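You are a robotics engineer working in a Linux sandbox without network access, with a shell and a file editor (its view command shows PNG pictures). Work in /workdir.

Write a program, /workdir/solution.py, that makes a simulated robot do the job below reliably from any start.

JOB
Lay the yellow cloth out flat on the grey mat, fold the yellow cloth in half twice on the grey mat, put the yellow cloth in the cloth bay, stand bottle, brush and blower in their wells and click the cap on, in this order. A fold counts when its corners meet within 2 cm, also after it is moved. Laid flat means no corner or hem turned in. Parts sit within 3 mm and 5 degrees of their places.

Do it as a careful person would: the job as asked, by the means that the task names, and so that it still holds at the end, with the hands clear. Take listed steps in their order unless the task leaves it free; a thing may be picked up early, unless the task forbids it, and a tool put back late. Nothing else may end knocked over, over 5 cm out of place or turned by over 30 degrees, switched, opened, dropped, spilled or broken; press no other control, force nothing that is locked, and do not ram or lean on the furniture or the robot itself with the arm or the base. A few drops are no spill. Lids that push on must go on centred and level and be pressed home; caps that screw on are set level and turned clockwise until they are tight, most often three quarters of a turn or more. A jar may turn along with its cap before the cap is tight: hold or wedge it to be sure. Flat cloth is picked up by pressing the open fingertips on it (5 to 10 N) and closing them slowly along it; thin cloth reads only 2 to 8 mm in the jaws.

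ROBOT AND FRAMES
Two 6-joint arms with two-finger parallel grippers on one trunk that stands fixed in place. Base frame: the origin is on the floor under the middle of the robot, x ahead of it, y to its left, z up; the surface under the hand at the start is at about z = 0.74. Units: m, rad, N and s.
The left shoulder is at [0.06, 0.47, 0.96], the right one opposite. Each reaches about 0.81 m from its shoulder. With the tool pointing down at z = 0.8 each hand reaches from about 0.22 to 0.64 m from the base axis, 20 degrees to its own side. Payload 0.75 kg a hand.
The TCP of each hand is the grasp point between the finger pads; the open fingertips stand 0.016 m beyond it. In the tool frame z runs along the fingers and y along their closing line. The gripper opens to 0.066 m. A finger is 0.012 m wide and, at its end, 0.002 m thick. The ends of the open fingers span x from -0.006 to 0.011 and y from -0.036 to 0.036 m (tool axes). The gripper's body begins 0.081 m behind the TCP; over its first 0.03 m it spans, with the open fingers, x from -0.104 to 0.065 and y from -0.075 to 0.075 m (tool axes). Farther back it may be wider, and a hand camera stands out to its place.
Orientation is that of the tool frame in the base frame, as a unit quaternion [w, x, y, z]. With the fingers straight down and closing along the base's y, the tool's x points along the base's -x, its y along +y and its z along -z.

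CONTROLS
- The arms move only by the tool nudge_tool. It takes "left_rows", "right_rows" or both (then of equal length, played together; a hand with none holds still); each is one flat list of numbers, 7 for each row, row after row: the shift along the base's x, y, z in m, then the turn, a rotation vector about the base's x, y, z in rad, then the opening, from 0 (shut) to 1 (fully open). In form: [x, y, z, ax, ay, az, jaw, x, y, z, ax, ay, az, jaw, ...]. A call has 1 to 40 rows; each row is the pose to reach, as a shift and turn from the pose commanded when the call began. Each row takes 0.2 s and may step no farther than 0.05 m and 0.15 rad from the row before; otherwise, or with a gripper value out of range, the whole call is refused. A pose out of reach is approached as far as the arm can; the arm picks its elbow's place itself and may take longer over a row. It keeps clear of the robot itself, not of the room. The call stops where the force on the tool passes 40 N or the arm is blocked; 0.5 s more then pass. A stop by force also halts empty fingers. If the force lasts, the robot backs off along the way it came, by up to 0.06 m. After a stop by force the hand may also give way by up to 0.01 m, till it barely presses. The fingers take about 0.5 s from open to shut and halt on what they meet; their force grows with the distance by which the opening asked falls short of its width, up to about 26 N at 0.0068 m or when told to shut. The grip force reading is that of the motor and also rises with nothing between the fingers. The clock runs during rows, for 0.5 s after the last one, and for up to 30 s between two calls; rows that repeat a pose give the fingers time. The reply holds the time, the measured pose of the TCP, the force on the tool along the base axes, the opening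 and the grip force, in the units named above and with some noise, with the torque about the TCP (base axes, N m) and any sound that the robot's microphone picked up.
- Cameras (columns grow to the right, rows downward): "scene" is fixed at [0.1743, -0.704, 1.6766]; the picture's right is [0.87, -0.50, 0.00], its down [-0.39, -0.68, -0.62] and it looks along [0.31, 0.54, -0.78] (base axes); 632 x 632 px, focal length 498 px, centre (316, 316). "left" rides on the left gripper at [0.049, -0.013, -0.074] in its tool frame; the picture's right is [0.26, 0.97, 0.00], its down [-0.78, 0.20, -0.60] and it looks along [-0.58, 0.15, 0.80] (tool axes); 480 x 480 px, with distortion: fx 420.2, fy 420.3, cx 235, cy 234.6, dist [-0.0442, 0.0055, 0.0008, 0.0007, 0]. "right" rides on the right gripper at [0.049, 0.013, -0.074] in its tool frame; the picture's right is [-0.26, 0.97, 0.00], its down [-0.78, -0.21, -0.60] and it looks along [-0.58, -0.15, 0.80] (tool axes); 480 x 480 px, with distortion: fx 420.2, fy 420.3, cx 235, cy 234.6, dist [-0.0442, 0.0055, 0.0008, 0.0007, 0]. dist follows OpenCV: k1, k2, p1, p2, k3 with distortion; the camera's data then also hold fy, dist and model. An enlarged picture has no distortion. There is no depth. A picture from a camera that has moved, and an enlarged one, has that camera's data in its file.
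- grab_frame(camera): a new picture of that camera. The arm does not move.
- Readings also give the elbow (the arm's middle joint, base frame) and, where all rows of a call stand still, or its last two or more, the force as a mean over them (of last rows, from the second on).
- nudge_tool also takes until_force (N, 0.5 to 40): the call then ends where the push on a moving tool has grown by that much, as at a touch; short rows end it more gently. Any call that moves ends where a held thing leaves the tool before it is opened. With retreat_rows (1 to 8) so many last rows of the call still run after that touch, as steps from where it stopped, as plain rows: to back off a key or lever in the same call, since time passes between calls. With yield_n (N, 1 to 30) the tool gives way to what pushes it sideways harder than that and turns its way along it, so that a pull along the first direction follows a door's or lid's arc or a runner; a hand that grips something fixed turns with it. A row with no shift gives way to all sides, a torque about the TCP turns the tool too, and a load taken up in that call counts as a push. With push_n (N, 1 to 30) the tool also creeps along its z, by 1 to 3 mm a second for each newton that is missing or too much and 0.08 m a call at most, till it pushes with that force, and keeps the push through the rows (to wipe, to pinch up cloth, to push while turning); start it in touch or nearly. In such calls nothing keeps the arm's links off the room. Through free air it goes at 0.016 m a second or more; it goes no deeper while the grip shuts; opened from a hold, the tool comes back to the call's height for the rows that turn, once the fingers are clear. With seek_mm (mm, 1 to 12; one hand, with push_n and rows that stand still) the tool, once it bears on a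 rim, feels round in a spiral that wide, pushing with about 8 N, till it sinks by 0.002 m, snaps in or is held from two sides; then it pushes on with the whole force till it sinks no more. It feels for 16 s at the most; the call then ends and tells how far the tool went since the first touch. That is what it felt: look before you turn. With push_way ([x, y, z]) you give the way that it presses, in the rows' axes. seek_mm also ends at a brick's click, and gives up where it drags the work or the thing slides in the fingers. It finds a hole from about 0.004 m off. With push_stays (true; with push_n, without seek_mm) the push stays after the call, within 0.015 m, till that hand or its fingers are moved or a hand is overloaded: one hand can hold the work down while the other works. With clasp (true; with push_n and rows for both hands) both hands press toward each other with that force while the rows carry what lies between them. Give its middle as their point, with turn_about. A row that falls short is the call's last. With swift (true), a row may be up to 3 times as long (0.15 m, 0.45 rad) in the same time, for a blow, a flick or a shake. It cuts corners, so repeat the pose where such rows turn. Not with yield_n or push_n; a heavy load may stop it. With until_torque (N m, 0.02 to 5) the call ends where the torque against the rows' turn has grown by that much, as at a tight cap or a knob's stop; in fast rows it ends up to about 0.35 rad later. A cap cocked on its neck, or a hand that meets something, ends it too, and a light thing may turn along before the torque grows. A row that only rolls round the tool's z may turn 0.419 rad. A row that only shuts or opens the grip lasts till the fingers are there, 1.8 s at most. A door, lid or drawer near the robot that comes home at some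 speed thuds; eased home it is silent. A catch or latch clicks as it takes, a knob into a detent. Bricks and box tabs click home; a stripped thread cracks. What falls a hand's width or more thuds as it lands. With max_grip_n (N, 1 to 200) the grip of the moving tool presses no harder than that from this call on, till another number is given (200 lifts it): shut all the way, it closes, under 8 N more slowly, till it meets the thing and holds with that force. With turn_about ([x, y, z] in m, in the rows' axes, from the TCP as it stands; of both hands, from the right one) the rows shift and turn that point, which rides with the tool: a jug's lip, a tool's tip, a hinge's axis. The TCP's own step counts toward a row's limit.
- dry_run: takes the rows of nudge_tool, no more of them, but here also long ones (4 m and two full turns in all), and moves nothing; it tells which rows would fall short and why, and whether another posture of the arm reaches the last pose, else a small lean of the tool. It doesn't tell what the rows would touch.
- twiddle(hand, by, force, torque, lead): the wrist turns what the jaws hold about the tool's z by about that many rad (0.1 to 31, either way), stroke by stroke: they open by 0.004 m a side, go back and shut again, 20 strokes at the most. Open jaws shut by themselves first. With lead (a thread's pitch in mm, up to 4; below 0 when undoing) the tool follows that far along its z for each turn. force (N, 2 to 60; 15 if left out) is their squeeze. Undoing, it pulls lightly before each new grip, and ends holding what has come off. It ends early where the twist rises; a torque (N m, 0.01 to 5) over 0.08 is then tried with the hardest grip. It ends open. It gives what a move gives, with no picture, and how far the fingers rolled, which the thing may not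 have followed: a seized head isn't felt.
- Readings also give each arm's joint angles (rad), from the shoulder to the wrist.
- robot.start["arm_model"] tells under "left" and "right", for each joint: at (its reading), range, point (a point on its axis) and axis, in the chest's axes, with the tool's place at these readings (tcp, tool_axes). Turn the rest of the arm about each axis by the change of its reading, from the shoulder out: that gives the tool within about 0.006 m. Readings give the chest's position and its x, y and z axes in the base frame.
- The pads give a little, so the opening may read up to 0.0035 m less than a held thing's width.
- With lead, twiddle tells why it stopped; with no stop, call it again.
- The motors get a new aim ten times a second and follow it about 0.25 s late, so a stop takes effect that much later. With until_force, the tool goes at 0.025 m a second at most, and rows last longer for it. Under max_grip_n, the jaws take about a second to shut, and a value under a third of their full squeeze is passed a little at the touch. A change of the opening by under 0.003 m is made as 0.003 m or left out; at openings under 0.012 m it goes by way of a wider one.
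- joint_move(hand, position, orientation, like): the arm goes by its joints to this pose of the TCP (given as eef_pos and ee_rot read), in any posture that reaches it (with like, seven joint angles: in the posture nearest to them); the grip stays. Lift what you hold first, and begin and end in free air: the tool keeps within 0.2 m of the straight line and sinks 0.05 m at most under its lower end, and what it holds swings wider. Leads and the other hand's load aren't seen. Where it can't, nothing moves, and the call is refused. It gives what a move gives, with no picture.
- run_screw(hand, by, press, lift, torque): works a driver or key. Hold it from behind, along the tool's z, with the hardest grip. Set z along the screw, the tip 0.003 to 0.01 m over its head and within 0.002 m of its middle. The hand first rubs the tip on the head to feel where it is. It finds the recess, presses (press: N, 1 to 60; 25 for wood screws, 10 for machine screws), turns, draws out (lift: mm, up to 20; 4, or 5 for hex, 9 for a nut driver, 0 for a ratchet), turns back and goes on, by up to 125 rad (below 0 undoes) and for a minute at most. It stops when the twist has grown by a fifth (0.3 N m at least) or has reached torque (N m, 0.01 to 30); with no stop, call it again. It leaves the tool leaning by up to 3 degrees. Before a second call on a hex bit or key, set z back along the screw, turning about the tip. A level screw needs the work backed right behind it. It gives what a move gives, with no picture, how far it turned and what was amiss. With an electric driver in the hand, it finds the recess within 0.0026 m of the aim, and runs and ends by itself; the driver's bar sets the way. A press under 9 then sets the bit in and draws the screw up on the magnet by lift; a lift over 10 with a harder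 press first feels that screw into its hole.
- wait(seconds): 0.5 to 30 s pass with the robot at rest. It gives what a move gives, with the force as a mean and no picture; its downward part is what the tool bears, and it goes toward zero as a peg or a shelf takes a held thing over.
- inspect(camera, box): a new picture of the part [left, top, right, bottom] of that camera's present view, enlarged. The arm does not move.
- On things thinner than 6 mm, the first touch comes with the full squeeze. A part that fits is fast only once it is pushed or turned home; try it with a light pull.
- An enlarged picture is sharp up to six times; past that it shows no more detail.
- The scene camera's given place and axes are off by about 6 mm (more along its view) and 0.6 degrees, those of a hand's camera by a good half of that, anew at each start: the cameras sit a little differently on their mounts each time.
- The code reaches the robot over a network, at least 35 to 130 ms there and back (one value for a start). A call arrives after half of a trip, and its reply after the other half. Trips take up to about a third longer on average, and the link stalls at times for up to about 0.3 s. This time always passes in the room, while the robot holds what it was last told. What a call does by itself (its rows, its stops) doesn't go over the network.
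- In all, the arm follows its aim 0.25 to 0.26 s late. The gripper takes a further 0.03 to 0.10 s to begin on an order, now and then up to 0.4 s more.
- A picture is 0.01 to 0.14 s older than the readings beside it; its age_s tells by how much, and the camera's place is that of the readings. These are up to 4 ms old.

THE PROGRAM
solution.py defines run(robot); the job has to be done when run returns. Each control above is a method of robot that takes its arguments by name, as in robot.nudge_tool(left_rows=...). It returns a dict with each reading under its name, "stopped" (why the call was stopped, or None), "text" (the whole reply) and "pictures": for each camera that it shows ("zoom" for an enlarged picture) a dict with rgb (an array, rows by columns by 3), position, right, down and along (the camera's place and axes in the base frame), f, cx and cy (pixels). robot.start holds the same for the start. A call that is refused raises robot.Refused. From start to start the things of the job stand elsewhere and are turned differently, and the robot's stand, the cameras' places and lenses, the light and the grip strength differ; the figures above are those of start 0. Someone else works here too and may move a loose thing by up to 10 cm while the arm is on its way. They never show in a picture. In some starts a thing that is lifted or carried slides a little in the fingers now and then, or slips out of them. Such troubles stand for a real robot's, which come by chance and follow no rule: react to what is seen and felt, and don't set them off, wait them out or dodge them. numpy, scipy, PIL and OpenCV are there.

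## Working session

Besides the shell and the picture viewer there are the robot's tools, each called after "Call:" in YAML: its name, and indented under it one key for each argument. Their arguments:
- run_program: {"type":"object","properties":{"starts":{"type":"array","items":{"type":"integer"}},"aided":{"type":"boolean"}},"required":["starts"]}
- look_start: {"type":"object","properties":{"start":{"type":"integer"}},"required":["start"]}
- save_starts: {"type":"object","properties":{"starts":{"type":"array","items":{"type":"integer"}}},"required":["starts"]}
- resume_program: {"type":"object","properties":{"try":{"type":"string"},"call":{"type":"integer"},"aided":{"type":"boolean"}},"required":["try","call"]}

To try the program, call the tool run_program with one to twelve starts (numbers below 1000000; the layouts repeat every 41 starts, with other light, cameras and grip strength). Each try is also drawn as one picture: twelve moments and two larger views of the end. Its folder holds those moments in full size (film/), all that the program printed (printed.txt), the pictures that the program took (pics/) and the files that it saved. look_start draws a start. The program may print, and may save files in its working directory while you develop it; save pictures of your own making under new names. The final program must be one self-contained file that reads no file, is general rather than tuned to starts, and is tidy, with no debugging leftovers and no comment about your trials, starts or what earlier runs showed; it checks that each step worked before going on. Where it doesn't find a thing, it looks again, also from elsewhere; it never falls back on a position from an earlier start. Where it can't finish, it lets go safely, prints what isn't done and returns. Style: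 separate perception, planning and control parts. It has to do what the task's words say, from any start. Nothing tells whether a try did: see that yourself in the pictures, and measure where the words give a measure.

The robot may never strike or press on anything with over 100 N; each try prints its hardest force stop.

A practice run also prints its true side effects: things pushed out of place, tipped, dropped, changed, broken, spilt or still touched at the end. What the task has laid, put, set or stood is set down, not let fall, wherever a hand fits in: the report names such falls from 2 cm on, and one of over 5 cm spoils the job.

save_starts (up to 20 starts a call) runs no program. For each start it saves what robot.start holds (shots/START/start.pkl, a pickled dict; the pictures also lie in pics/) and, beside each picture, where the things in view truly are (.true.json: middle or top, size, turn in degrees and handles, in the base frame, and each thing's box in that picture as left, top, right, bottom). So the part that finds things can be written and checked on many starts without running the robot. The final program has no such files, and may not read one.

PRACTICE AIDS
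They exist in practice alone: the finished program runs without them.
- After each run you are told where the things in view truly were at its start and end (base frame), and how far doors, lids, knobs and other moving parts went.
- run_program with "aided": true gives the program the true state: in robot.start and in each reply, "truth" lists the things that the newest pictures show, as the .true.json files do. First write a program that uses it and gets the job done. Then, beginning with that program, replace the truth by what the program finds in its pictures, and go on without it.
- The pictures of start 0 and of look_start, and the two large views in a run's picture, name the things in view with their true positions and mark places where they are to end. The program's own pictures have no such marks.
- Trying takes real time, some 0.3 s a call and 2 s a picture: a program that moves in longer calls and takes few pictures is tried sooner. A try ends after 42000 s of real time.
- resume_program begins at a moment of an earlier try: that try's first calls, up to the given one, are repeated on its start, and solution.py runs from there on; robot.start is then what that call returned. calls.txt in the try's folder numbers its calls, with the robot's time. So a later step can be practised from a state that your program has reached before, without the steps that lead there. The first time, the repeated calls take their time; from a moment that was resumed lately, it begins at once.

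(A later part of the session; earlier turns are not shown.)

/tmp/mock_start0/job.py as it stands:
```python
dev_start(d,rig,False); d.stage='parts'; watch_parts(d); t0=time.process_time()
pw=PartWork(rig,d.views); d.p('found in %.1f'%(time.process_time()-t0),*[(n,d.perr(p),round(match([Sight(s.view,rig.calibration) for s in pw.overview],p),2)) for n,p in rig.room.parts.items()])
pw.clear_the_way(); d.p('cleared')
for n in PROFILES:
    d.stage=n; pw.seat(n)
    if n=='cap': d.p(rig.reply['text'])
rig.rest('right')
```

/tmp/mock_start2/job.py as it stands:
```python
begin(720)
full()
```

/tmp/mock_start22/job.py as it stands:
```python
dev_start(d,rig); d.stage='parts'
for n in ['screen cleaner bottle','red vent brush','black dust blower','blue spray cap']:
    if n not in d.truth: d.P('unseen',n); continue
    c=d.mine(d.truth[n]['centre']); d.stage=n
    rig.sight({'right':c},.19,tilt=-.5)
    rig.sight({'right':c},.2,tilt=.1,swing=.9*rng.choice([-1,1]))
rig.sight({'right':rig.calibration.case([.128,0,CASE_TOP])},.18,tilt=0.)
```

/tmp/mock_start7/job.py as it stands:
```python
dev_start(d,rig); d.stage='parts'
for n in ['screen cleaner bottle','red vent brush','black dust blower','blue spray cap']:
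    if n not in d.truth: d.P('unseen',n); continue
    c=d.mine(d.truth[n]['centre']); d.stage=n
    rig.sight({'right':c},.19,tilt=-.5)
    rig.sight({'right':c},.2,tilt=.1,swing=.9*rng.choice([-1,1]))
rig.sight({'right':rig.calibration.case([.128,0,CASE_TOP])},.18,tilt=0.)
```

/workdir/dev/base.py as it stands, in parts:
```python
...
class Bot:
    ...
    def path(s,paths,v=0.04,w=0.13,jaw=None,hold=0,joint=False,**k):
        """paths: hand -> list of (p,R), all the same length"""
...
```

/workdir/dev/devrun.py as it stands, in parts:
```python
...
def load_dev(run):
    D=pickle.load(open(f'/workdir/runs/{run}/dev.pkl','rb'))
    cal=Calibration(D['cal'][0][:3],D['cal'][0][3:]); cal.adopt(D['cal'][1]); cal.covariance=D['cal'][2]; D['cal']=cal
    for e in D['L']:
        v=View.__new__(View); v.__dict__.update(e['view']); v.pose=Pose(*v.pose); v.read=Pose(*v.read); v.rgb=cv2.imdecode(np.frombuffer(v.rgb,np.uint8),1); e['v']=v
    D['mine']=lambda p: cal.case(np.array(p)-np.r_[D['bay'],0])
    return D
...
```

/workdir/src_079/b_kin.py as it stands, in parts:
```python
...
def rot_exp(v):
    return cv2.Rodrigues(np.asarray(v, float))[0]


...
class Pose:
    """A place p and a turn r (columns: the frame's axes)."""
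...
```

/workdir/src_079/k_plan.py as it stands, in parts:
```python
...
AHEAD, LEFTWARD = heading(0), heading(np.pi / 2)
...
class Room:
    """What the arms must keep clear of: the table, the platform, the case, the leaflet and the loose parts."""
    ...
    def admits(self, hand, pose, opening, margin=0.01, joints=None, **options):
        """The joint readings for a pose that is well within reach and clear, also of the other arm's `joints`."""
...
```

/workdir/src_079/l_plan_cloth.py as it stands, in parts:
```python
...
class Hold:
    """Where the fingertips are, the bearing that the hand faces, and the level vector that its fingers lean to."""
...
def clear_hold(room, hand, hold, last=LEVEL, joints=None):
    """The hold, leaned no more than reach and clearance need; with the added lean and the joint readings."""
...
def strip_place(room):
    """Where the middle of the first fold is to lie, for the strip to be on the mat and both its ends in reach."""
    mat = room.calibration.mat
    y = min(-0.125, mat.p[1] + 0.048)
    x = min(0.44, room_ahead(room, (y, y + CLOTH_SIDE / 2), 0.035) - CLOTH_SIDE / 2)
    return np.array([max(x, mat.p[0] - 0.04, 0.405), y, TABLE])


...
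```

```bash
cd /workdir; cat dev/t_f1plan.py; cat src/o_parts.py
```

```text
import sys,re; sys.path.insert(0,'/workdir/dev')
from devrun import *
class Stub:
    def __init__(s,room): s.room,s.calibration=room,room.calibration; s.opening={h:.002 for h in HANDS}; s.joints={h:resting_joints(room,h) for h in HANDS}; s.log=[]
    def arm(s,h): return s.calibration.arm[h]
    def tool(s,h): return s.arm(h).tool(s.joints[h])
    def tip(s,h): return s.tool(h)(TIP)
    def wait(s,t): pass
    def shift(s,*a): pass
    def glide(s,poses,speed=0,**k):
        for h,w in poses.items():
            p=straight_path(s.arm(h),s.joints[h],w); assert p is not None,h; s.joints[h]=p[-1]
        s.log.append([(r3(Hold.of('left',p).tip-[0,0,TABLE]),np.round(Hold.of('left',p).lean[:2],2).tolist()) for p in poses['left'][-3:]])
for r in sorted(glob.glob('/workdir/runs/078_start*')):
    D=load_dev(r.split('/')[-1]); room=Room(D['cal']); room.leaflet,room.leaflet_half=Pose(*D['leaflet']),LEAFLET_HALF+.02
    E=[e for e in D['events'] if e['kind']=='outline']; k=[i for i,e in enumerate(E) if e['stage']=='f1']
    if not k: continue
    e=E[k[0]-1]; o=Outline.__new__(Outline); o.points,o.known,o.centre=e['points'],e['known'],e['centre']
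    rig=Stub(room); w=ClothWork(rig); w.approach=lambda h:None; w.release=lambda *a:None
    class C: offset=lambda s,*a:0
    w.close_look=lambda h:C()
    def pinch(holds,j): 
        for h,x in holds.items(): rig.joints[h]=rig.arm(h).joints(x.pose); w.held[h]=0
    w.pinch=pinch; w.fold_first(o); print(r[-3:],rig.log[-2][-1],'|',*rig.log[-1])
    e=E[k[0]]; o.points,o.known,o.centre=e['points'],e['known'],e['centre']; sh=Sheet(o); S=plan_strip_drag(room,sh)
    print('    strip',r3(sh.centre-strip_place(room)-.0625*LEFTWARD),round(bearing(sh.ahead),2),S and {h:[(r3(x.tip[:2]),round(float(norm(x.lean)),1)) for x in v] for h,v in S.items()})
# ======================================================================================================
# Control: the parts
# ======================================================================================================
class PartWork:
    """Finds the parts, moves them out of the cloth's way, and seats them; all with the right hand."""
    SQUEEZE = {"bottle": 16, "brush": 14, "blower": 7, "cap": 14}
    # Where a missing part is looked for: x and y in the case's frame, and the swing of the view.
    SEARCH = [(-0.13, -0.12, -0.9), (-0.13, 0.1, 0.9), (-0.14, 0.0, 0.0), (0.05, 0.0, 0.0), (0.0, 0.25, 0.3), (0.0, -0.22, -0.3),
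              (0.2, 0.0, 0.0), (-0.1, 0.4, 0.5)]

    def __init__(self, rig, views):
        self.rig, self.room, self.calibration = rig, rig.room, rig.calibration
        self.held = None  # the pose of the part in the hand, in the tool's frame
        self.seated = []
        self.heard_before = 0  # how many sounds had been heard before a part was last taken
        self.overview = [Sight(view, self.calibration) for view in views if view.camera == "right"][:4]
        for name in ("blower", "bottle", "brush", "cap"):
            part = locate_part(name, self.overview, self.room)
            if part is not None:
                self.room.parts[name] = part
                for sight in self.overview:
                    sight.hide(part)

    # ------------------------------------------------------------------------------------------ looking
    def sights(self, views, name):
        return [Sight(view, self.calibration, [part for part in self.room.parts.values() if part.name != name]) for view in views]

    def look_at(self, name, target, distance, **how):
        return self.sights(self.rig.sight({"right": target}, distance, **how), name)

    def search(self, name):
        """Look for a part where it last was, then all round the case."""
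        last = self.room.parts.get(name)
        looks = [(self.calibration.case([x, y, TABLE]), swing) for x, y, swing in self.SEARCH]
        for target, swing in ([] if last is None else [(at_height(last.middle, TABLE), 0.0)]) + looks:
            sights = self.look_at(name, target, 0.34, swing=swing, tilt=-0.2)
            part = locate_part(name, sights, self.room) if sights else None
            if part is not None:
                self.room.parts[name] = part
                return part
        self.room.parts.pop(name, None)
        raise Failed(f"the {name} is not to be seen")

    def examine(self, name):
        """The part as a close look shows it; the cap's open end is told from its darkness."""
        part = self.room.parts.get(name) or self.search(name)
        for _ in range(3):
            swings = [0.0]
            if name == "cap" and part.lying:
                swings = [wrap(bearing(way * part.axis) - bearing(part.middle - SHOULDER["right"])) for way in (1, -1)]
            sights = [sight for swing in swings for sight in
                      self.look_at(name, part.middle, 0.2, swing=np.clip(swing, -2.5, 2.5), tilt=0.15 if len(swings) > 1 else -0.2)]
            seen = locate_part(name, sights, self.room, part) if sights else part
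            if seen is not None and (norm(seen.middle - part.middle) < 0.03 or name != "cap"):
                self.room.parts[name] = right_way_round(sights, seen, self.room.case) if name == "cap" else seen
                return self.room.parts[name]
            part = self.room.parts[name] = seen or self.search(name)
        raise Failed(f"the {name} does not stay in its place")

    # ------------------------------------------------------------------------------------------- moving
    def go_over(self, pose, **options):
        self.rig.travel({"right": self.rig.arm("right").joints(pose)}, hold=1, **options)

    def holds(self, part):
        give = 0.014 if part.name == "blower" else 0.004
        return 2 * part.radii[1] - give < self.rig.opening["right"] < 2 * part.radii[1] + 0.003

    def pick(self, grip):
        """Look once more from over the part, take it and lift it."""
        rig, name = self.rig, grip.part.name
        self.go_over(grip.backed(grip.pose), jaws={"right": grip.opening / JAW_SPAN})
        part = follow_part(self.sights([rig.learn("right")], name), grip.part)
        if part is None:
            raise Failed(f"the {name} is no longer there")
        self.room.parts[name], grip = part, grip.on(part)
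        rig.settle({"right": grip.backed(grip.pose)}, 0.003, 1)
        near = grip.pose.shifted(-0.004 * grip.pose.r[:, 2])
        stopped = rig.glide({"right": [near]}, 0.07)
        if stopped or rig.tool("right").gap(near)[0] > 0.007:
            rig.glide({"right": [grip.backed(grip.pose)]}, 0.07)
            raise Failed(f"something is in the way of the fingers at the {name}")
        rig.settle({"right": grip.pose}, 0.001, 2)
        rig.grip({"right": 0.0}, 1, max_grip_n=self.SQUEEZE[name])
        tool = rig.tool("right")
        held = tool.inv() @ part.pose
        planned = grip.pose.inv() @ part.pose
        self.held = Pose([held.p[0], 0.0, held.p[2]], planned.r)
        if not self.holds(part):
            self.let_go(grip)
            raise Failed(f"the grip missed the {name}")
        del self.room.parts[name]
        self.look_in_hand(part, False)
        rig.load["right"] = np.column_stack([self.held(part.hull()), np.zeros(len(part.hull()))])
        rig.glide({"right": [tool.shifted((BAY_FLOOR + CARRY - part.bottom) * UP)]}, 0.08)

    def look_in_hand(self, part, lifted=True):
        """Measure how the part sits in the fingers and, over the wells, where the case is."""
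        if not self.holds(part):
            raise Failed(f"the {part.name} has slipped out")
        tool = self.rig.tool("right")
        part, (sight,) = Part(part.name, tool @ self.held), self.sights([self.rig.look("right")], part.name)
        if self.room.pushed_case and norm(self.room.case.inv()(part.middle)[:2] - [0.128, 0]) < 0.08:
            sight.hide(part)
            self.room.pushed_case = follow_case(sight, self.room.case) or self.room.case
        self.held = tool.inv() @ held_part(sight, part, tool, lifted).pose

    def let_go(self, grip):
        rig = self.rig
        self.room.parts[grip.part.name] = Part(grip.part.name, rig.tool("right") @ self.held)
        self.held = rig.load["right"] = None
        rig.grip({"right": grip.opening / JAW_SPAN}, 2, max_grip_n=200)
        rig.withdraw(["right"], grip.reach)

    def move(self, part, places):
        """Take a part to the first of the places that the arm can; a seat is felt into."""
        rig = self.rig
        plan = plan_move(self.room, rig.joints, part, places)
        if plan is None:
            return None
        grip, place, pose = plan
        self.pick(grip)
        try:
            self.go_over(aligned(pose, self.held, place).shifted(CARRY * UP), speed=0.15)
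            self.look_in_hand(part)
            rig.glide({"right": [aligned(pose, self.held, place).shifted(LIFT * UP)]}, 0.08)
            self.look_in_hand(part)
            self.lower(place, pose)
        except Failed:
            self.set_aside(grip)
            raise
        self.let_go(grip)
        return place

    def lower(self, place, pose):
        rig = self.rig
        if place.bottom > BOARD_TOP + 0.002:
            return self.sink(place.name, pose)
        pose = aligned(pose, self.held, place)
        rig.glide({"right": [pose.shifted(0.006 * UP)]}, 0.06)
        rig.settle({"right": pose.shifted(0.004 * UP)}, 0.002, 1)
        rig.glide({"right": [pose.shifted(-0.002 * UP)]}, 0.025)

    def descend(self, pose):
        """Go down to a pose in steps, each aimed anew, or until the part bears. The fingers stay over the wells."""
        rig, friction = self.rig, 3.0
        bottom = max(pose.p[2] - 0.002, CASE_TOP + 0.003 - (pose.r @ TIP)[2])
        for step in range(12):
            height, push = rig.tool("right").p[2], rig.force["right"][2]
            if height < bottom + 0.003 or push > friction + 3.5 and step:
                break
            friction = np.clip(push, friction, 6.5) if step < 3 else friction
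            rig.glide({"right": [Pose(at_height(pose.p, max(bottom, height - (0.005 if step < 5 else 0.008))), pose.r)]}, 0.03)

    def sink(self, name, pose):
        """Lower the held part into its well, or the cap over the nozzle; where it lands on the rim, look and try again."""
        for x, y in 0.0017 * np.array([(0, 0), (0, 0), (1, 0), (-1, 0), (0, 1), (0, -1)]):
            seat = seat_of(self.room, name)
            self.descend(aligned(pose, self.held, seat).shifted([x, y, 0]))
            self.look_in_hand(seat)
            if (self.rig.tool("right") @ self.held).p[2] < seat.pose.p[2] + PAST_THE_RIM[name]:
                return
            self.rig.glide({"right": [aligned(pose, self.held, seat).shifted((LIFT + 0.005) * UP)]}, 0.04)
            self.look_in_hand(seat)
        raise Failed(f"the {name} does not go in")

    def set_aside(self, grip):
        """After a failure: set what is still in the fingers down at a bare place, and let go."""
        rig, part = self.rig, grip.part
        if rig.opening["right"] > 0.003:
            tool = rig.tool("right")
            now = Part(part.name, tool @ self.held)
            rig.glide({"right": [tool.shifted(max(0.002, BAY_FLOOR + CARRY - now.bottom) * UP)]}, 0.06)
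            yaws = (None,) if abs(now.axis[2]) > 0.7 else (bearing(now.axis),)
            poses = [aligned(tool, self.held, place) for place in parking_places(self.room, part, self.overview, yaws)]
            pose = next((pose for pose in poses if grip.cost(self.room, pose, rig.joints) is not None), grip.pose)
            self.go_over(pose.shifted(CARRY * UP), speed=0.15)
            rig.glide({"right": [pose.shifted(-0.002 * UP)]}, 0.05)
            self.let_go(grip)
        else:
            self.held = rig.load["right"] = None
            rig.grip({"right": 1.0}, 1, max_grip_n=200)

    # --------------------------------------------------------------------------------------------- steps
    def park(self, part):
        """Stand a part at a bare place; if no grip allows that, lay it down so that one will."""
        yaws = tuple(bearing(self.calibration.case.r[:, 0]) + np.array([0.5, -0.5, 0.25, -0.25, 0.0]) * np.pi)
        if not (self.move(part, parking_places(self.room, part, self.overview)[:8])
                or self.move(part, parking_places(self.room, part, self.overview, yaws)[:20])):
            raise Failed(f"the {part.name} is out of reach")

    def clear_the_way(self):
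        for name in PROFILES:
            for _ in range(5):
                try:
                    if not in_the_way(self.room, self.room.parts.get(name) or self.search(name)):
                        break
                    part = self.examine(name)
                    if in_the_way(self.room, part):
                        self.park(part)
                except Failed as trouble:
                    print("clearing the way:", trouble)

    def press_cap(self, turn, push):
        """Press on the cap with the shut fingertips. Gives whether it was heard to snap home."""
        rig, top = self.rig, seat_of(self.room, "cap").pose([0, 0, PROFILES["cap"][-1][0]])
        pose = Pose(top - turn @ TIP, turn)
        if rig.tool("right").gap(pose)[0] > 0.05:
            self.go_over(pose.shifted(0.04 * UP), jaws={"right": 0.0})
        else:
            rig.glide({"right": [pose.shifted(0.03 * UP)]}, 0.08)
        rig.glide({"right": [pose.shifted(0.02 * UP)]}, 0.04, jaws={"right": 0.0}, hold=2)
        rig.settle({"right": pose.shifted(0.012 * UP)}, 0.001, 3)
        rig.glide({"right": [pose.shifted(0.001 * UP)]}, 0.02)
        if rig.tool("right").p[2] > pose.p[2] + 0.0055:  # it sits cocked, and a light touch may right it
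            push = 6
        rig.grip({"right": 0.0}, 12, push_n=push, push_way=[0, 0, -1])
        rig.send({"right": [(height * UP, LEVEL, 0.0) for height in np.linspace(0.012, 0.03 + push / 1000, 5)]})
        return any("snap" in sound for sound in rig.sounds[self.heard_before:])

    def click_cap(self):
        """Press the cap until it snaps. Gives whether it is then seen on the bottle."""
        turn = self.rig.tool("right").r
        for push in (25, 30, 30, 30):
            snapped = self.press_cap(turn, push)
            if not self.sits("cap", 0.004 if snapped else 0.012):
                return False
            if snapped:
                return True
        print("the cap was not heard to click")
        return self.sits("cap")

    def sits(self, name, within=0.004):
        """Whether a look shows the part home in its seat."""
        seat = seat_of(self.room, name)
        sights = self.look_at(name, seat.middle, 0.2, tilt=0.25)
        case = sights and follow_case(sights[0], self.room.case, 0.008)
        if case:
            self.room.pushed_case = case
        else:
            self.find_case()
        seat = seat_of(self.room, name)
        seen = fit_edges(sights, seat, SEATED_PLAY) if sights and match(sights, seat) > 0.3 else None
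        return (seen is not None and norm(seen.middle - seat.middle) < within
                and sights[0].match(seen, KEY_COLOURS[name][:1])[0] > 0.25)

    def find_case(self):
        """Measure where the case is now; the parts in its wells go with it."""
        room = self.room
        last = room.pushed_case = room.case
        for distance, y, swing in ((0.3, 0.0, 0.0), (0.4, 0.0, -0.4), (0.4, 0.12, 0.0), (0.4, -0.12, 0.0)):
            for sight in self.look_at(None, last([0.128, y, CASE_TOP]), distance, tilt=0.0, swing=swing):
                case = locate_case(sight, last) or follow_case(sight, last, 0.01)
                if case:
                    room.pushed_case = case
                    room.parts.update({name: seat_of(room, name) for name in self.seated})
                    return
        raise Failed("the case is not to be seen")

    def seat(self, name):
        """Bring a part to its seat, by way of standing it up if need be."""
        troubled = False
        for _ in range(8):
            try:
                if troubled:
                    self.find_case()
                part = self.examine(name)
                if not part.upright:
                    self.park(part)
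                    continue
                self.heard_before = len(self.rig.sounds)
                if not self.move(part, [seat_of(self.room, name)]):
                    raise Failed(f"the {name} is out of reach")
                if self.click_cap() if name == "cap" else self.sits(name):
                    self.seated.append(name)
                    return
            except Failed as trouble:
                print(f"seating the {name}:", trouble)
                troubled = True
        raise Failed(f"the {name} is not in its place")
```

```bash
cd /workdir; sed -n 330,497p src/l_plan_cloth.py; cat dev/f1stage.py | head -50
```

```text
    def of(hand, pose):
        hold = Hold.of(hand, pose)
        return Clamp(hold.tip, bearing(hold.lean), norm(hold.lean), wrap(hold.facing - bearing(hold.lean)))


class Scoop:
    """The way of a clamp's lower fingertip in under an edge, near the end of a strip that runs along `way`."""

    def __init__(self, edge, inward, way, opening, depth, lean=0.8, slant=0.15):
        self.edge, self.inward, self.way, self.opening, self.depth = edge, inward, way, opening, depth
        self.lean, self.slant, self.along = lean, slant, np.cos(slant) * inward - np.sin(slant) * way

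    def pose(self, depth, height):
        """With the lower fingertip so far inside the edge, and so high over the table."""
        upper = np.cos(self.lean) * self.along + np.sin(self.lean) * UP
        tip = at_height(self.edge + depth * self.inward, TABLE + height) + (self.opening / 2 + 0.002) * upper
        return Clamp(tip, bearing(self.along), self.lean, np.sign(np.cross(self.inward, self.way)[2]) * np.pi / 2).pose

    @property
    def hover(self):
        return self.pose(-0.025, 0.035)


def plan_scoop(room, hand, *place):
    """The scoop with the first lean and slant that the arm can make."""
    for slant, lean in product((0.15, 0.0, 0.3, -0.15, -0.3), (0.8, 0.7)):
        scoop = Scoop(*place, lean, slant)
        if all(room.admits(hand, pose, scoop.opening, 0.0) is not None
               for pose in (scoop.pose(-0.016, 0.003), scoop.pose(scoop.depth, 0.003), scoop.hover)):
            return scoop
    raise Failed("the cloth's edge is out of reach")


def plan_lean_over(room, hand, tip, scoop):
    """The pose of a clamp like that of a scoop, with its fingertips at a point; leaned as far as the arm can."""
    for lean, slant in product((0.8, 0.7, 0.6), (0.0, 0.15, -0.15, 0.3, -0.3)):
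        pose = Clamp(tip, bearing(np.cos(slant) * scoop.inward - np.sin(slant) * scoop.way), lean,
                     np.sign(np.cross(scoop.inward, scoop.way)[2]) * np.pi / 2).pose
        if room.admits(hand, pose, 0.004, 0.0) is not None:
            return pose
    raise Failed("the cloth's edge is out of reach")


def flip_poses(first, last, count=16):
    """Poses on a high arc from one clamp to another, rolling over on the way."""
    poses = []
    for t in np.arange(1, count + 1) / count:
        cosine, sine = np.cos(np.pi * t), abs(np.sin(np.pi * t))
        along, high = 0.5 - 0.5 * np.sign(cosine) * abs(cosine) ** 1.54, sine ** 1.54
        rolled = 0.5 + 0.5 * np.sign(2 * t - 1) * abs(2 * t - 1) ** 1.3
        poses.append(Clamp(first.tip + along * (last.tip - first.tip) + (0.5 * high * norm(last.tip - first.tip) + 0.006 * sine) * UP,
                           first.azimuth + along * wrap(last.azimuth - first.azimuth),
                           first.lean + t * (last.lean - first.lean) + 0.3 * high, first.roll + rolled * (last.roll - first.roll)).pose)
    return poses


def plan_flip(room, hand, q, tip, scoop):
    """Poses that take a clamp from the joint readings q to `tip` and turn it over, as fully as the arm can; or None."""
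    arm = room.calibration.arm[hand]
    first = Clamp.of(hand, arm.tool(q))
    options = product(np.arange(-0.1, 0.75, 0.1), (0.75, 0.85, 0.95, 1.05), np.arange(0, 0.75, 0.1))
    for slant, lean, short in sorted(options, key=lambda how: abs(how[0] - scoop.slant) + 0.5 * abs(how[1] - 0.85) + 0.8 * how[2]):
        last = Clamp(tip, bearing(np.cos(slant) * scoop.inward + np.sin(slant) * scoop.way), lean,
                     first.roll + np.sign(first.roll) * (np.pi - short))
        end = arm.joints(last.pose)
        if end is None or abs(end[5]) > 2.85 or arm.joints(last.pose.shifted(0.015 * unit(at_height(tip - SHOULDER[hand], 0)))) is None:
            continue
        if room.clearance(hand, end, 0.02) > 0.003:
            poses = flip_poses(first, last)
            path = straight_path(arm, q, poses)
            if path is not None and min(room.clearance(hand, step, 0.003) for step in path[::2]) > 0:
                return poses
    return None


def plan_flips(room, joints, scoops, goal):
    """Poses that turn both clamps over, the left one to a goal; and how far the strip must first be drawn back for that."""
    arms, way, across = room.calibration.arm, scoops["right"].way, scoops["right"].inward
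    tools = {hand: arms[hand].tool(joints[hand]) for hand in HANDS}
    line = tools["right"](TIP) - tools["left"](TIP)
    tips = {"left": at_height(goal, TABLE + 0.014),
            "right": at_height(goal + (line @ across + 0.002) * across - (line @ way) * way, TABLE + 0.022)}
    for back in np.arange(0, 0.04, 0.012):
        starts = {hand: arms[hand].joints(tools[hand].shifted(-back * way), joints[hand]) for hand in HANDS}
        flips = {hand: q is not None and plan_flip(room, hand, q, tips[hand] - back * way, scoops[hand]) for hand, q in starts.items()}
        if all(flips.values()):
            return back, flips
    raise Failed("the strip's far end is out of reach")


def plan_edge_pinch(room, hand, edge, inward, opening):
    """A hold with one fingertip on the table before a thick edge, and the other on top of the cloth."""
    home = bearing(edge - SHOULDER[hand])
    facing = home + wrap(bearing(inward) + np.pi / 2 - home, np.pi)
    for tilt in sorted(np.arange(-0.5, 0.7, 0.1), key=abs):
        hold = Hold(edge + (opening / 2 - 0.008) * inward + 0.003 * UP, facing, (0.02 + 0.006 / opening) * inward + tilt * heading(facing))
        if all(room.admits(hand, pose, opening, 0.005) is not None for pose in (hold.pose.shifted(0.03 * inward), hover_over(hold), hold.pose)):
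            return hold
    raise Failed("the cloth's edge is out of reach")


def room_ahead(room, ys, gap):
    """How far ahead cloth may come at these places across the robot, with a gap to the leaflet."""
    normal, foot = room.leaflet.r[:, 0], room.leaflet.p
    return min(foot[0] - (gap + (y - foot[1]) * normal[1]) / normal[0] for y in ys)


def cloth_place(room, way):
    """The farthest (way 1) or nearest (-1) place for the flat cloth's middle: on the mat, and where both hands reach."""
    mat = room.calibration.mat
    y = mat.p[1] + np.clip(0.3 * (-0.055 - mat.p[1]), -0.022, 0.022)
    reached = SHOULDER["left"][0] + np.sqrt(0.69 ** 2 - (SHOULDER["left"][1] - y - CLOTH_SIDE / 2 + 0.02) ** 2) + 0.03
    far = min(mat.p[0] + 0.03, max(mat.p[0] - 0.022, reached - CLOTH_SIDE / 2),
              room_ahead(room, y + CLOTH_SIDE / 2 * np.array([1, -1]), 0.018) - CLOTH_SIDE / 2)
    return np.array([max(far, mat.p[0] - 0.029) if way > 0 else mat.p[0] - 0.034, y, TABLE])


def lay_places(room, way, last):
    """Where the middle between the hands may end a lay along `way`, with the length of their way there; the best first.

    Only a lay that may be the `last` needs to end on the mat."""
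    mat = room.calibration.mat
    if way[0] < 0:
        y, x = cloth_place(room, -1)[1] if last else -0.02, max(mat.p[0] - 0.185, 0.258)
        return [(np.array([x, y, 0]), min(0.34, room_ahead(room, (y - 0.15, y + 0.15), 0.01) - x))]
    y = np.clip(-0.04, mat.p[1] - 0.03, mat.p[1] + 0.045)
    return [(np.array([x, y, 0]), x - 0.262) for x in min(0.605, room_ahead(room, (y - 0.15, y + 0.15), 0.04)) - np.arange(0, 0.08, 0.015)]


def draw_goal(room, square, way, length):
    """Where to draw the cloth to; for a draw of this length back towards the robot it may leave the mat."""
    goal = cloth_place(room, way)
    if way < 0:
        goal[0] = max(min(goal[0], square.pose.p[0] - length), goal[0] - 0.028, 0.392)
    return goal


def strip_place(room):
    """Where the middle of the first fold is to lie, for the strip to be on the mat and both its ends in reach."""
    mat = room.calibration.mat
    y = min(-0.125, mat.p[1] + 0.048)
    x = min(0.44, room_ahead(room, (y, y + CLOTH_SIDE / 2), 0.035) - CLOTH_SIDE / 2)
    return np.array([max(x, mat.p[0] - 0.04, 0.405), y, TABLE])


def plan_shake(room, sheet, corner):
    """A hold for the right hand on top of folded cloth, as near to one of its corners as it can come."""
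    inward = unit(sheet.centre - sheet.corners[corner])
    for inset in np.arange(0.035, 0.16, 0.01):
        point = sheet.corners[corner] + inset * inward
        in_bay = np.abs(room.case.inv()(point)[:2]).max() < BAY_HALF
        plan = plan_pinch(room, "right", at_height(point, (BAY_FLOOR if in_bay else TABLE) + 0.002), bearing(inward), 1.6)
        if plan:
            return plan[0]
    raise Failed("the cloth is out of reach")


def stow_stages(room, hold):
    """Stages that draw the folded cloth, closed corner first, over the case's wall and turn it square in the bay.

    Its closed edges meet the wall at a slant and ride up on it, and its open edges trail."""
    case = room.case
    start, passed = case.inv()(hold.tip), (max(room.leaflet.p[1] - LEAFLET_HALF, case.p[1] + BAY_HALF), hold.tip[1] + 0.1)
    far = np.clip(room_ahead(room, passed, 0.125) - case.p[0], 0.02, 0.055)
    way = [(0.45 * start[0] + 0.55 * far, 0.7 * start[1] + 0.042, -0.015, 1.3, 0.8), (far, 0.37 * start[1] + 0.088, -0.005, 1.7, 0.8),
           (far, 0.14, 0.012, 1.6, 0.75), (0.5 * far + 0.025, 0.06, 0.012, 1.5, 0.7), (0.012, 0.001, 0.008, 1.0, 0.6), (-0.051, -0.052, -0.012, 0.8, 0.4)]
    yaw, roll = bearing(case.r[:, 0]), hold.facing - bearing(hold.lean)
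    return [{"right": Hold(case([x, y, CASE_TOP + z]), yaw + azimuth + roll, lean * heading(yaw + azimuth))} for x, y, z, azimuth, lean in way]
import re,glob,ast,sys,numpy as np
norm=np.linalg.norm
def parse(l):
    m=re.search(r"(\{.*\})? ?\((\[\[.*\]\]), [\d.]+\)",l); H=ast.literal_eval(m[1]) if m[1] else None
    return H,np.array(ast.literal_eval(m[2]),float)
for pat in sys.argv[1:]:
  for f in sorted(glob.glob(f'/workdir/runs/{pat}_*/log.txt')):
    L=open(f).read().split('\n')
    for i,l in enumerate(L):
        if 'FLAT after' not in l: continue
        S={}
        for m in L[i+1:i+14]:
            k=m.split('] ',1)[-1].split(' ')[0]
            if k in('pinched','hang','carried','released'): S[k if k!='carried' or 'hang' not in S else 'laid']=parse(m)
            if 'FAILED' in m or k=='released': break
        if 'laid' not in S or 'released' not in S: continue
        H,C=S['pinched']; out=f.split('/')[-2].replace('_start','_')+' t%4s z%-14s'%(l.split()[4],re.search(r' z (\[.*?\])',l)[1].replace(' ',''))
        for h in 'lr':
            T=np.array(H[h][2]); k=np.argsort(np.abs(C[:,1]-T[1]))[:2]; k=k[np.argsort(C[k,0])]  # near(bottom), far(top)
            a=norm(C[k]-T,axis=1); Hh,Ch=S['hang']; Th=np.array(Hh[h][2]); b=Th[2]-Ch[k,2]; yy=Ch[k,1]-Th[1]
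            Hl,Cl=S['laid']; c=Cl[k,1]-Hl[h][2][1]; Cr=S['released'][1]; e=Cr[k[1]]-Cr[k[0]]
            out+=' |%s pin %3.0f %3.0f hang %3.0f %3.0f y%3.0f %3.0f laid %3.0f %3.0f end %3.0f %3.0f'%(h,*a,*b,*yy,*c,e[0],e[1])
        print(out)
```

```bash
cd /workdir; cat dev/jobs.py; cat dev/runner.py
```

```text
class TimeUp(BaseException): pass
def setup():
    global w
    robot.rig=rig; watch_parts(d)
    w=d.work=ClothWork(rig); watch_cloth(d)
    w.lax=True; w.v={}
    def after(q,r,a): d.p('   true corners',[tuple(r3(np.array(corner_truth(q,p)))) for p in (0,16,32,48)])
    d.wrap(Square,'faults',after)
    def ears(w,r,q):
        d.events.append(dict(kind='ears',n=d.n,rim=q.rim,lack=q.lack,C=d.cloth()[0],angles=w.angles))
        d.p('   ears',r,[' '.join('%s%s'%(c[0],'-' if a is None else round(np.degrees(a))) for p,c,a in w.angles if p==k) for k in (0,16,32,48)])
    d.wrap(ClothWork,'blunt_corners',ears)
    def spread0(w,*a): d.stage='spread'; d.t_spread=d.clock
    d.wrap(ClothWork,'spread',lambda w,o,*a:d.P('FLAT after %d'%(d.clock-d.t_spread),d.cloth()[1],*true_shape(d.cloth()[0]),d.n),spread0)
    def f1(w,o): d.stage='f1'; d.C0=d.cloth()[0]
    def f1b(w,r,o): K=d.cloth()[0]; o=np.argsort(K[:,0]); d.far,d.near=[p[np.argsort(d.C0[p,0])] for p in (o[2:],o[:2])]
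    d.wrap(ClothWork,'fold_first',f1b,f1)
    def f2(w,o): d.stage='f2'; d.sh=sh=Sheet(o); d.K0=d.cloth()[0]; d.R=np.array([sh.ahead,sh.across,UP]).T
    d.wrap(ClothWork,'fold_second',None,f2)
    def show(what):
        K=d.cloth()[0]; m=K[d.far].mean(0)*[1,1,0]+[0,0,TABLE]; d.p(what,'far',r3((K[d.far]-m)@d.R),'near',r3((K[d.near]-m)@d.R),'near-tip',r3((K[d.near]-rig.tip('left'))@d.R),[rig.opening[h] for h in HANDS])
    plain=lib.far_corner
    def far(view,guess,*a):
        c=plain(view,guess,*a); K=d.cloth()[0]; d.p('meet: miss',None if c is None else r3(((c-guess)@d.R)[:2]),'true',r3(((K[d.far].mean(0)-guess)@d.R)[:2]),'near-far',r3((K[d.near].mean(0)-K[d.far].mean(0))@d.R),'z',r3(rig.tip('left')[2]-TABLE)); return c
    lib.far_corner=far
    def down(w,*a): rig.look('left'); show('down')
    d.wrap(ClothWork,'let_out',lambda w,r,*a:(rig.look('left'),show('out')),down)
    def clamped(w,r,strip):
        rig.look('right'); rig.look('left'); K=d.cloth()[0]; d.p('clamped: depth',r3(r.depth),'moved',r3((K-d.K0)[d.near]@d.R),'near-tip',r3((K[d.near]-rig.tip('left'))@d.R),rig.opening['left'])
    d.wrap(ClothWork,'clamp_corner',clamped)
    def check(job,o,deep,allowed,what):
        if job.stage==3: return
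        sh=Sheet(o); K=d.cloth()[0]; R=np.array([sh.ahead,sh.across,UP]).T; info=('sheet',r3(sh.sides),r3(sh.ragged),'excess',r3(sh.excess(deep,STRIP_WIDTH)),d.n)
        d.events.append(dict(kind='fold',stage=job.stage,n=d.n,points=o.points,known=o.known,C=K,far=d.far,near=d.near))
        if job.stage==1: d.P('F1 far/near',*[r3((K[p[1]]-K[p[0]])@R) for p in (d.far,d.near)],*info)
        else:
            d.P('F2 max',max(misses(K)),'near-far',r3((K[d.near].mean(0)-K[d.far].mean(0))@R),*info); d.zoom(o.centre,.13)
            for v in w.views: rig.magnify(v,sh.corners[2])
    d.wrap(Job,'check_fold',None,check)
    def st(w,o): d.stage='st'; d.K0=d.cloth()[0]
    d.wrap(ClothWork,'stow',None,st)
    d.wrap(ClothWork,'clamp_square',lambda w,r,sq:(rig.look('right'),d.p('clamped square',rig.opening['right'],'moved',r3((d.cloth()[0]-d.K0)[np.r_[d.far,d.near]]))))
    def layers(what):
        d.zoom(at_height(rig.tip('right')+.09*LEFTWARD,.76),.17)
        inv=rig.room.case.inv(); K=inv(d.cloth()[0])[np.r_[d.far,d.near]]; K=K[[0,1,3,2]] if False else K; T=inv(rig.tip('right')); r=unit(at_height(K[0]-T,0)); R=np.array([r,np.cross(UP,r),UP]).T
        d.p('LAYERS',what,'tip',r3(T-TABLE*UP),'diag %.2f'%bearing(r),r3(norm((K[0]-T)[:2])),'z',r3(K[0,2]-TABLE),r3((K[1:]-K[0])@R),max(misses(K)))
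    d.wrap(ClothWork,'stow',lambda w,r,o:layers('released'))
    def bay(w,o,hands=HANDS,distance=.46,z=0):
        if z>BAY_FLOOR:
            K=d.cloth()[0]; P=rig.room.case.inv()(o.points[o.known])[:,:2]; d.P('BAY max',max(misses(K)),r3(rig.room.case.inv()(K).mean(0)),'outline',r3(P.min(0)),r3(P.max(0)),'excess',r3(Sheet(o).excess(.155,.153)),d.n)
    d.wrap(ClothWork,'outline',bay)
    d.wrap(ClothWork,'put_down',None,lambda w:d.p('FAILED',d.stage,sys.exc_info()[1],sys.exc_info()[2] and [x.name for x in traceback.extract_tb(sys.exc_info()[2])[1:] if 'devrun' not in x.filename][-4:]))
    def seat(pw,n): d.stage='parts'
    d.wrap(PartWork,'seat',None,seat)
def corner_truth(q,place):
    C=d.cloth()[0]; c=C[norm(C-q.rim[place]).argmin()]; return c[2]-TABLE,norm((c-q.rim[place])[:2])
def begin(limit):
    global pw,job
    def watch(rig,*a,**k):
        if d.clock>limit: raise TimeUp
    d.wrap(Rig,'send',None,watch)
    dev_start(d,rig,False); setup(); job=Job(robot); job.rig=rig
    job.parts=pw=PartWork(rig,d.views); job.cloth=w
def full():
    try:
        try:
            os.environ.get('MOCK') or pw.clear_the_way(); d.p('cleared')
            job.pack_cloth()
            rig.sight({'right':rig.room.case([.13,0,.78])},.3); d.zoom(rig.room.case([0,0,.75]),.14)
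            for n in PROFILES: pw.seat(n)
            d.P('DONE',job.doubts)
        except Failed as e: d.P('STOPPED',e)
        job.stand_clear()
    except TimeUp: d.P('TIME UP',d.stage)
def resume(run):
    """from the twice folded cloth of an earlier try"""
    global o,sq,case,R
    dev_resume(d,rig,run); setup(); D=load_dev(run); e=[e for e in D['events'] if e['kind']=='fold' and e['stage']==2][0]
    d.far,d.near=e['far'],e['near']; o=Outline.__new__(Outline); o.points,o.known,o.centre=e['points'],e['known'],e['points'].mean(0); sq=Sheet(o)
    rig.room.pushed_case=case=rig.room.case; d.stage='stow'; d.K0=d.cloth()[0]
def resume_spread(run):
    dev_resume(d,rig,run); setup(); d.stage='spread'; w.middle=at_height(d.cloth()[0].mean(0),TABLE)
def see():
    global o,q
    o=w.outline(); q=Square(o); f=q.faults(.008); c=w.blunt_corners(q)
    d.P('lack',r3(q.lack[::16]),'z,T',[tuple(r3(np.array(corner_truth(q,p)))) for p in (0,16,32,48)],'curls',c,d.cloth()[1],'skew %.1f'%np.degrees(q.skew)); return f
def stack(what,zoom=None,cams=()):
    if zoom is not None: d.zoom(zoom,.17)
    for c in cams: rig.look(c)
    K=rig.room.case.inv()(d.cloth()[0])[np.r_[d.far,d.near]]-[0,0,TABLE]; d.P(what,max(misses(K)),r3(K),'tip',r3(rig.room.case.inv()(rig.tip('right'))-[0,0,TABLE]),rig.opening['right'],d.cloth()[1])
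def result():
    o=w.outline(['right'],.3,BAY_FLOOR+.004); stack('END',case([0,0,TABLE]))
def watch_seek(off=0.):
    plain=lib.seat_of; d.off=np.zeros(3)
    def shifted(room,name): s=plain(room,name); o=d.off; d.off=np.zeros(3); return Part(name,s.pose.shifted(o))
    lib.seat_of=shifted
    def sink0(w,n,p): d.off=off*heading(rng.uniform(0,6.3))*rng.uniform(.7,1.3); d.p('SINK',n,r3(d.off)); d.sunk=n
    d.wrap(PartWork,'sink',None,sink0)
    def rel(): return (np.round(((rig.tool('right')@pw.held).p-plain(rig.room,d.sunk).pose.p)*1e4)/10).tolist()
    def g0(rig,*a,**k):
        if 'seek_mm' in k: d.t0s=d.clock; d.at=rel()
    def g1(rig,r,*a,**k):
        if 'seek_mm' in k: d.P('SEEK',d.sunk,d.at,'->',rel(),'%.0fs'%(d.clock-d.t0s)); d.p([l for l in rig.reply['text'].split('\n') if not l.startswith(('left_','right_','clock','chest'))])
    d.wrap(Rig,'grip',g1,g0)
def parts_only():
    try:
        try:
            for n in PROFILES: pw.seat(n)
            d.P('DONE')
        except Failed as e: d.P('STOPPED',e)
        job.stand_clear()
    except TimeUp: d.P('TIME UP',d.stage)
def resume_flat(run=None):
    """from flat cloth; without a run to take the calibration from, survey first"""
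    global o,job,pw
    if run: dev_resume(d,rig,run)
    else:
        robot.start['pictures']={c:robot.grab_frame(camera=c)['pictures'][c] for c in ('scene',)+HANDS}; dev_start(d,rig,True)
    setup(); d.stage='spread'; w.middle=at_height(d.cloth()[0].mean(0),TABLE); o=w.outline()
    job=Job(robot); job.rig=rig; job.cloth=w; job.parts=pw=PartWork.__new__(PartWork); pw.rig,pw.room,pw.calibration,pw.seated,pw.held=rig,rig.room,rig.calibration,[],None
def strip(what,zoom=True):
    K=d.cloth()[0]; out=[]
    for h in HANDS:
        T=rig.tip(h); k=np.argsort(np.abs(K[:,0]-T[0]))[:2]; k=k[np.argsort(d.C0[k,0])]; out+=[h[0],r3(T[2]-TABLE),r3(K[k[0]]-at_height(T,TABLE)),r3(K[k[1]]-K[k[0]])]
    d.P(what,*out,d.cloth()[1],r3(w.span()))
    if zoom: d.zoom(at_height((rig.tip('left')+rig.tip('right'))/2,TABLE)+.06*LEFTWARD,.2)
import sys; sys.path.insert(0,'/workdir/dev')
from devrun import *
def run(robot):
    seed=seed_of(); name=None
    for f in sorted(glob.glob(f'/workdir/queue/{seed}_*.py')):
        try: os.rename(f,f+'.taken'); name=f; break
        except OSError: pass
    code=open(name+'.taken').read() if name else open('/workdir/queue/all.py').read()
    open('job.py','w').write(code); print(name,time.strftime('%X'))
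    d=Log(robot); rig=Rig(robot); G=dict(globals(),d=d,rig=rig,robot=robot,seed=seed,rng=np.random.default_rng(seed))
    try: exec(compile(open('/workdir/dev/jobs.py').read(),'jobs.py','exec'),G); exec(compile(code,'job.py','exec'),G)
    except Exception as e:
        d.P('ERR',[(f.filename.split("/")[-1],f.lineno) for f in traceback.extract_tb(sys.exc_info()[2])[1:] if 'devrun' not in f.filename],repr(e))
    finally: d.save()
```

```bash
cd /workdir; sed -n 1,155p src/k_plan.py | grep -n "def \|trunk\|TRUNK" ; cat > dev/t_f1reach.py <<'E'
import sys,re; sys.path.insert(0,'/workdir/dev')
from devrun import *
D=load_dev('079_start217'); room=Room(D['cal']); room.leaflet,room.leaflet_half=Pose(*D['leaflet']),LEAFLET_HALF+.02
print(room.calibration.mat.p, strip_place(room), room.leaflet.p)
def pose(tip,facing,lam,beta):
    # turn about x (crease) by beta after leaning along the crease by lam
    h=Hold(tip,facing,lam*AHEAD); R=rot_exp(np.cross(beta*LEFTWARD,UP))@h.pose.r
    return Pose(np.asarray(tip)-R@TIP,R)
for x in (.27,.30):
  for facing in (0,-np.pi):
    print('left x',x,'facing',facing)
    for y in (.02,0,-.02,-.04,-.06,-.08):
        row=[]
        for lam in (0,.3,.5,.7,.9):
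            ok=[b for b in np.arange(-.4,1.0,.05) if room.admits('left',pose([x,y,TABLE+.016],facing,lam,b),.022,.008) is not None]
            row.append('%5.2f'%max(ok) if ok else '  -  ')
        print('  y',y,*row)
for x in (.55,.57,.59):
  for facing in (0,np.pi):
    row=[]
    for y in (.05,.07,.09,.11,.13,.15):
        try: h,e,q=clear_hold(room,'right',Hold([x,y,TABLE+.17],facing)); row.append(np.round(e[:2],2).tolist())
        except Failed: row.append(None)
    print('right',x,facing,row)
E
python dev/t_f1reach.py; grep -h "pinched\|hang" runs/079_start217/log.txt | tail -8 | cut -c1-260
```

```text
10:def finger_points(opening):
22:    def __init__(self, calibration):
29:    def case(self):
32:    def on_table(self, point):
38:    def distance(self, points, skip=()):
50:    def clearance(self, hand, q, opening=JAW_SPAN, skip=(), load=None):
62:    def arms_apart(self, joints):
66:    def admits(self, hand, pose, opening, margin=0.01, joints=None, **options):
78:def straight_path(arm, q, poses, counts=None):
92:def steps_between(a, b):
97:def joint_path(q, goal):
101:def stretch_paths(paths):
107:def resample(path, places):
111:def free_paths(room, hand, q, goal, opening, load=None):
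134:def looking_pose(hand, target, turn, distance):
141:def plan_view(room, hand, target, distance, joints=None, swing=0.0, tilt=-0.3, roll=0.0, load=None):
154:def resting_joints(room, hand):
[ 0.4882 -0.1193  0.    ] [ 0.4482 -0.125   0.74  ] [ 0.6933 -0.0448  0.    ]
left x 0.27 facing 0
  y 0.02  0.40   -     -     -     -  
  y 0  0.30   -     -     -     -  
  y -0.02  0.20   -     -     -     -  
  y -0.04  0.10   -     -     -     -  
  y -0.06 -0.00   -     -     -     -  
  y -0.08 -0.10   -     -     -     -  
left x 0.27 facing -3.141592653589793
  y 0.02  0.30   -     -     -     -  
  y 0  0.30   -     -     -     -  
  y -0.02  0.20   -     -     -     -  
  y -0.04  0.10   -     -     -     -  
  y -0.06  0.05   -     -     -     -  
  y -0.08 -0.05   -     -     -     -  
left x 0.3 facing 0
  y 0.02  0.30  0.45  0.50   -     -  
  y 0  0.25  0.35  0.40   -     -  
  y -0.02  0.15  0.25  0.30   -     -  
  y -0.04  0.05  0.15  0.20   -     -  
  y -0.06 -0.05  0.05  0.10   -     -  
  y -0.08 -0.15 -0.05 -0.00   -     -  
left x 0.3 facing -3.141592653589793
  y 0.02  0.35   -     -     -     -  
  y 0  0.25   -     -     -     -  
  y -0.02  0.15   -     -     -     -  
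  y -0.04  0.05   -     -     -     -  
  y -0.06 -0.05   -     -     -     -  
  y -0.08 -0.10   -     -     -     -  
right 0.55 0 [[0.36, 0.62], [0.4, 0.69], [0.44, 0.76], [0.52, 0.9], [0.56, 0.97], None]
right 0.55 3.141592653589793 [[0.36, 0.62], [0.4, 0.69], [0.44, 0.76], [0.48, 0.83], [0.56, 0.97], None]
right 0.57 0 [[0.4, 0.69], [0.44, 0.76], [0.9, 0.52], [0.56, 0.97], None, None]
right 0.57 3.141592653589793 [[0.4, 0.69], [0.76, 0.44], [0.48, 0.83], None, None, None]
right 0.59 0 [[0.76, 0.44], [0.9, 0.52], [0.56, 0.97], None, None, None]
right 0.59 3.141592653589793 [[0.76, 0.44], [0.48, 0.83], None, None, None, None]
[43 81] pinched {'r': (0, 25, [416, -32, 740], 0.0018)} ([[409, -52, 754], [412, 58, 743], [584, 103, 741], [427, 240, 741]], 0.34)
[55 103] pinched {'r': (0, 27, [422, -104, 803], 0.0018), 'l': (3, 23, [393, 134, 743], 0.0028)} ([[424, -130, 810], [404, 14, 741], [576, 119, 741], [380, 146, 758]], 0.33)
[60 116] hang {'r': (0, 26, [264, -205, 1058], 0.0018), 'l': (3, 23, [268, 54, 1073], 0.0024)} ([[253, -215, 1079], [252, -220, 797], [240, 70, 785], [257, 68, 1088]], 0.13)
[76 145] pinched {'l': (2, 21, [346, 36, 742], 0.0028), 'r': (1, 20, [385, -234, 741], 0.0028)} ([[640, -226, 773], [379, -246, 756], [328, 47, 745], [556, 66, 751]], 0.8)
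[78 151] hang {'l': (2, 22, [637, 36, 1052], 0.0024), 'r': (1, 20, [635, -235, 1055], 0.0028)} ([[634, -226, 769], [623, -249, 1062], [627, 45, 1035], [649, 79, 806]], 0.11)
[122 212] pinched {'l': (3, 142, [470, 45, 743], 0.0024), 'r': (0, 141, [466, -242, 742], 0.0024)} ([[606, -258, 748], [324, -251, 746], [325, 62, 743], [611, 57, 746]], 0.9)
[125 220] hang {'l': (3, 146, [306, 101, 933], 0.0024), 'r': (0, 134, [592, 51, 923], 0.0024)} ([[606, 60, 791], [597, 27, 785], [292, 98, 786], [294, 110, 788]], 0.11)
[164 278] pinched {'l': (2, 17, [314, 3, 749], 0.0021), 'r': (2, 111, [318, -104, 743], 0.0024)} ([[608, 8, 752], [600, 6, 748], [297, 5, 747], [302, 19, 762]], 0.47)
```

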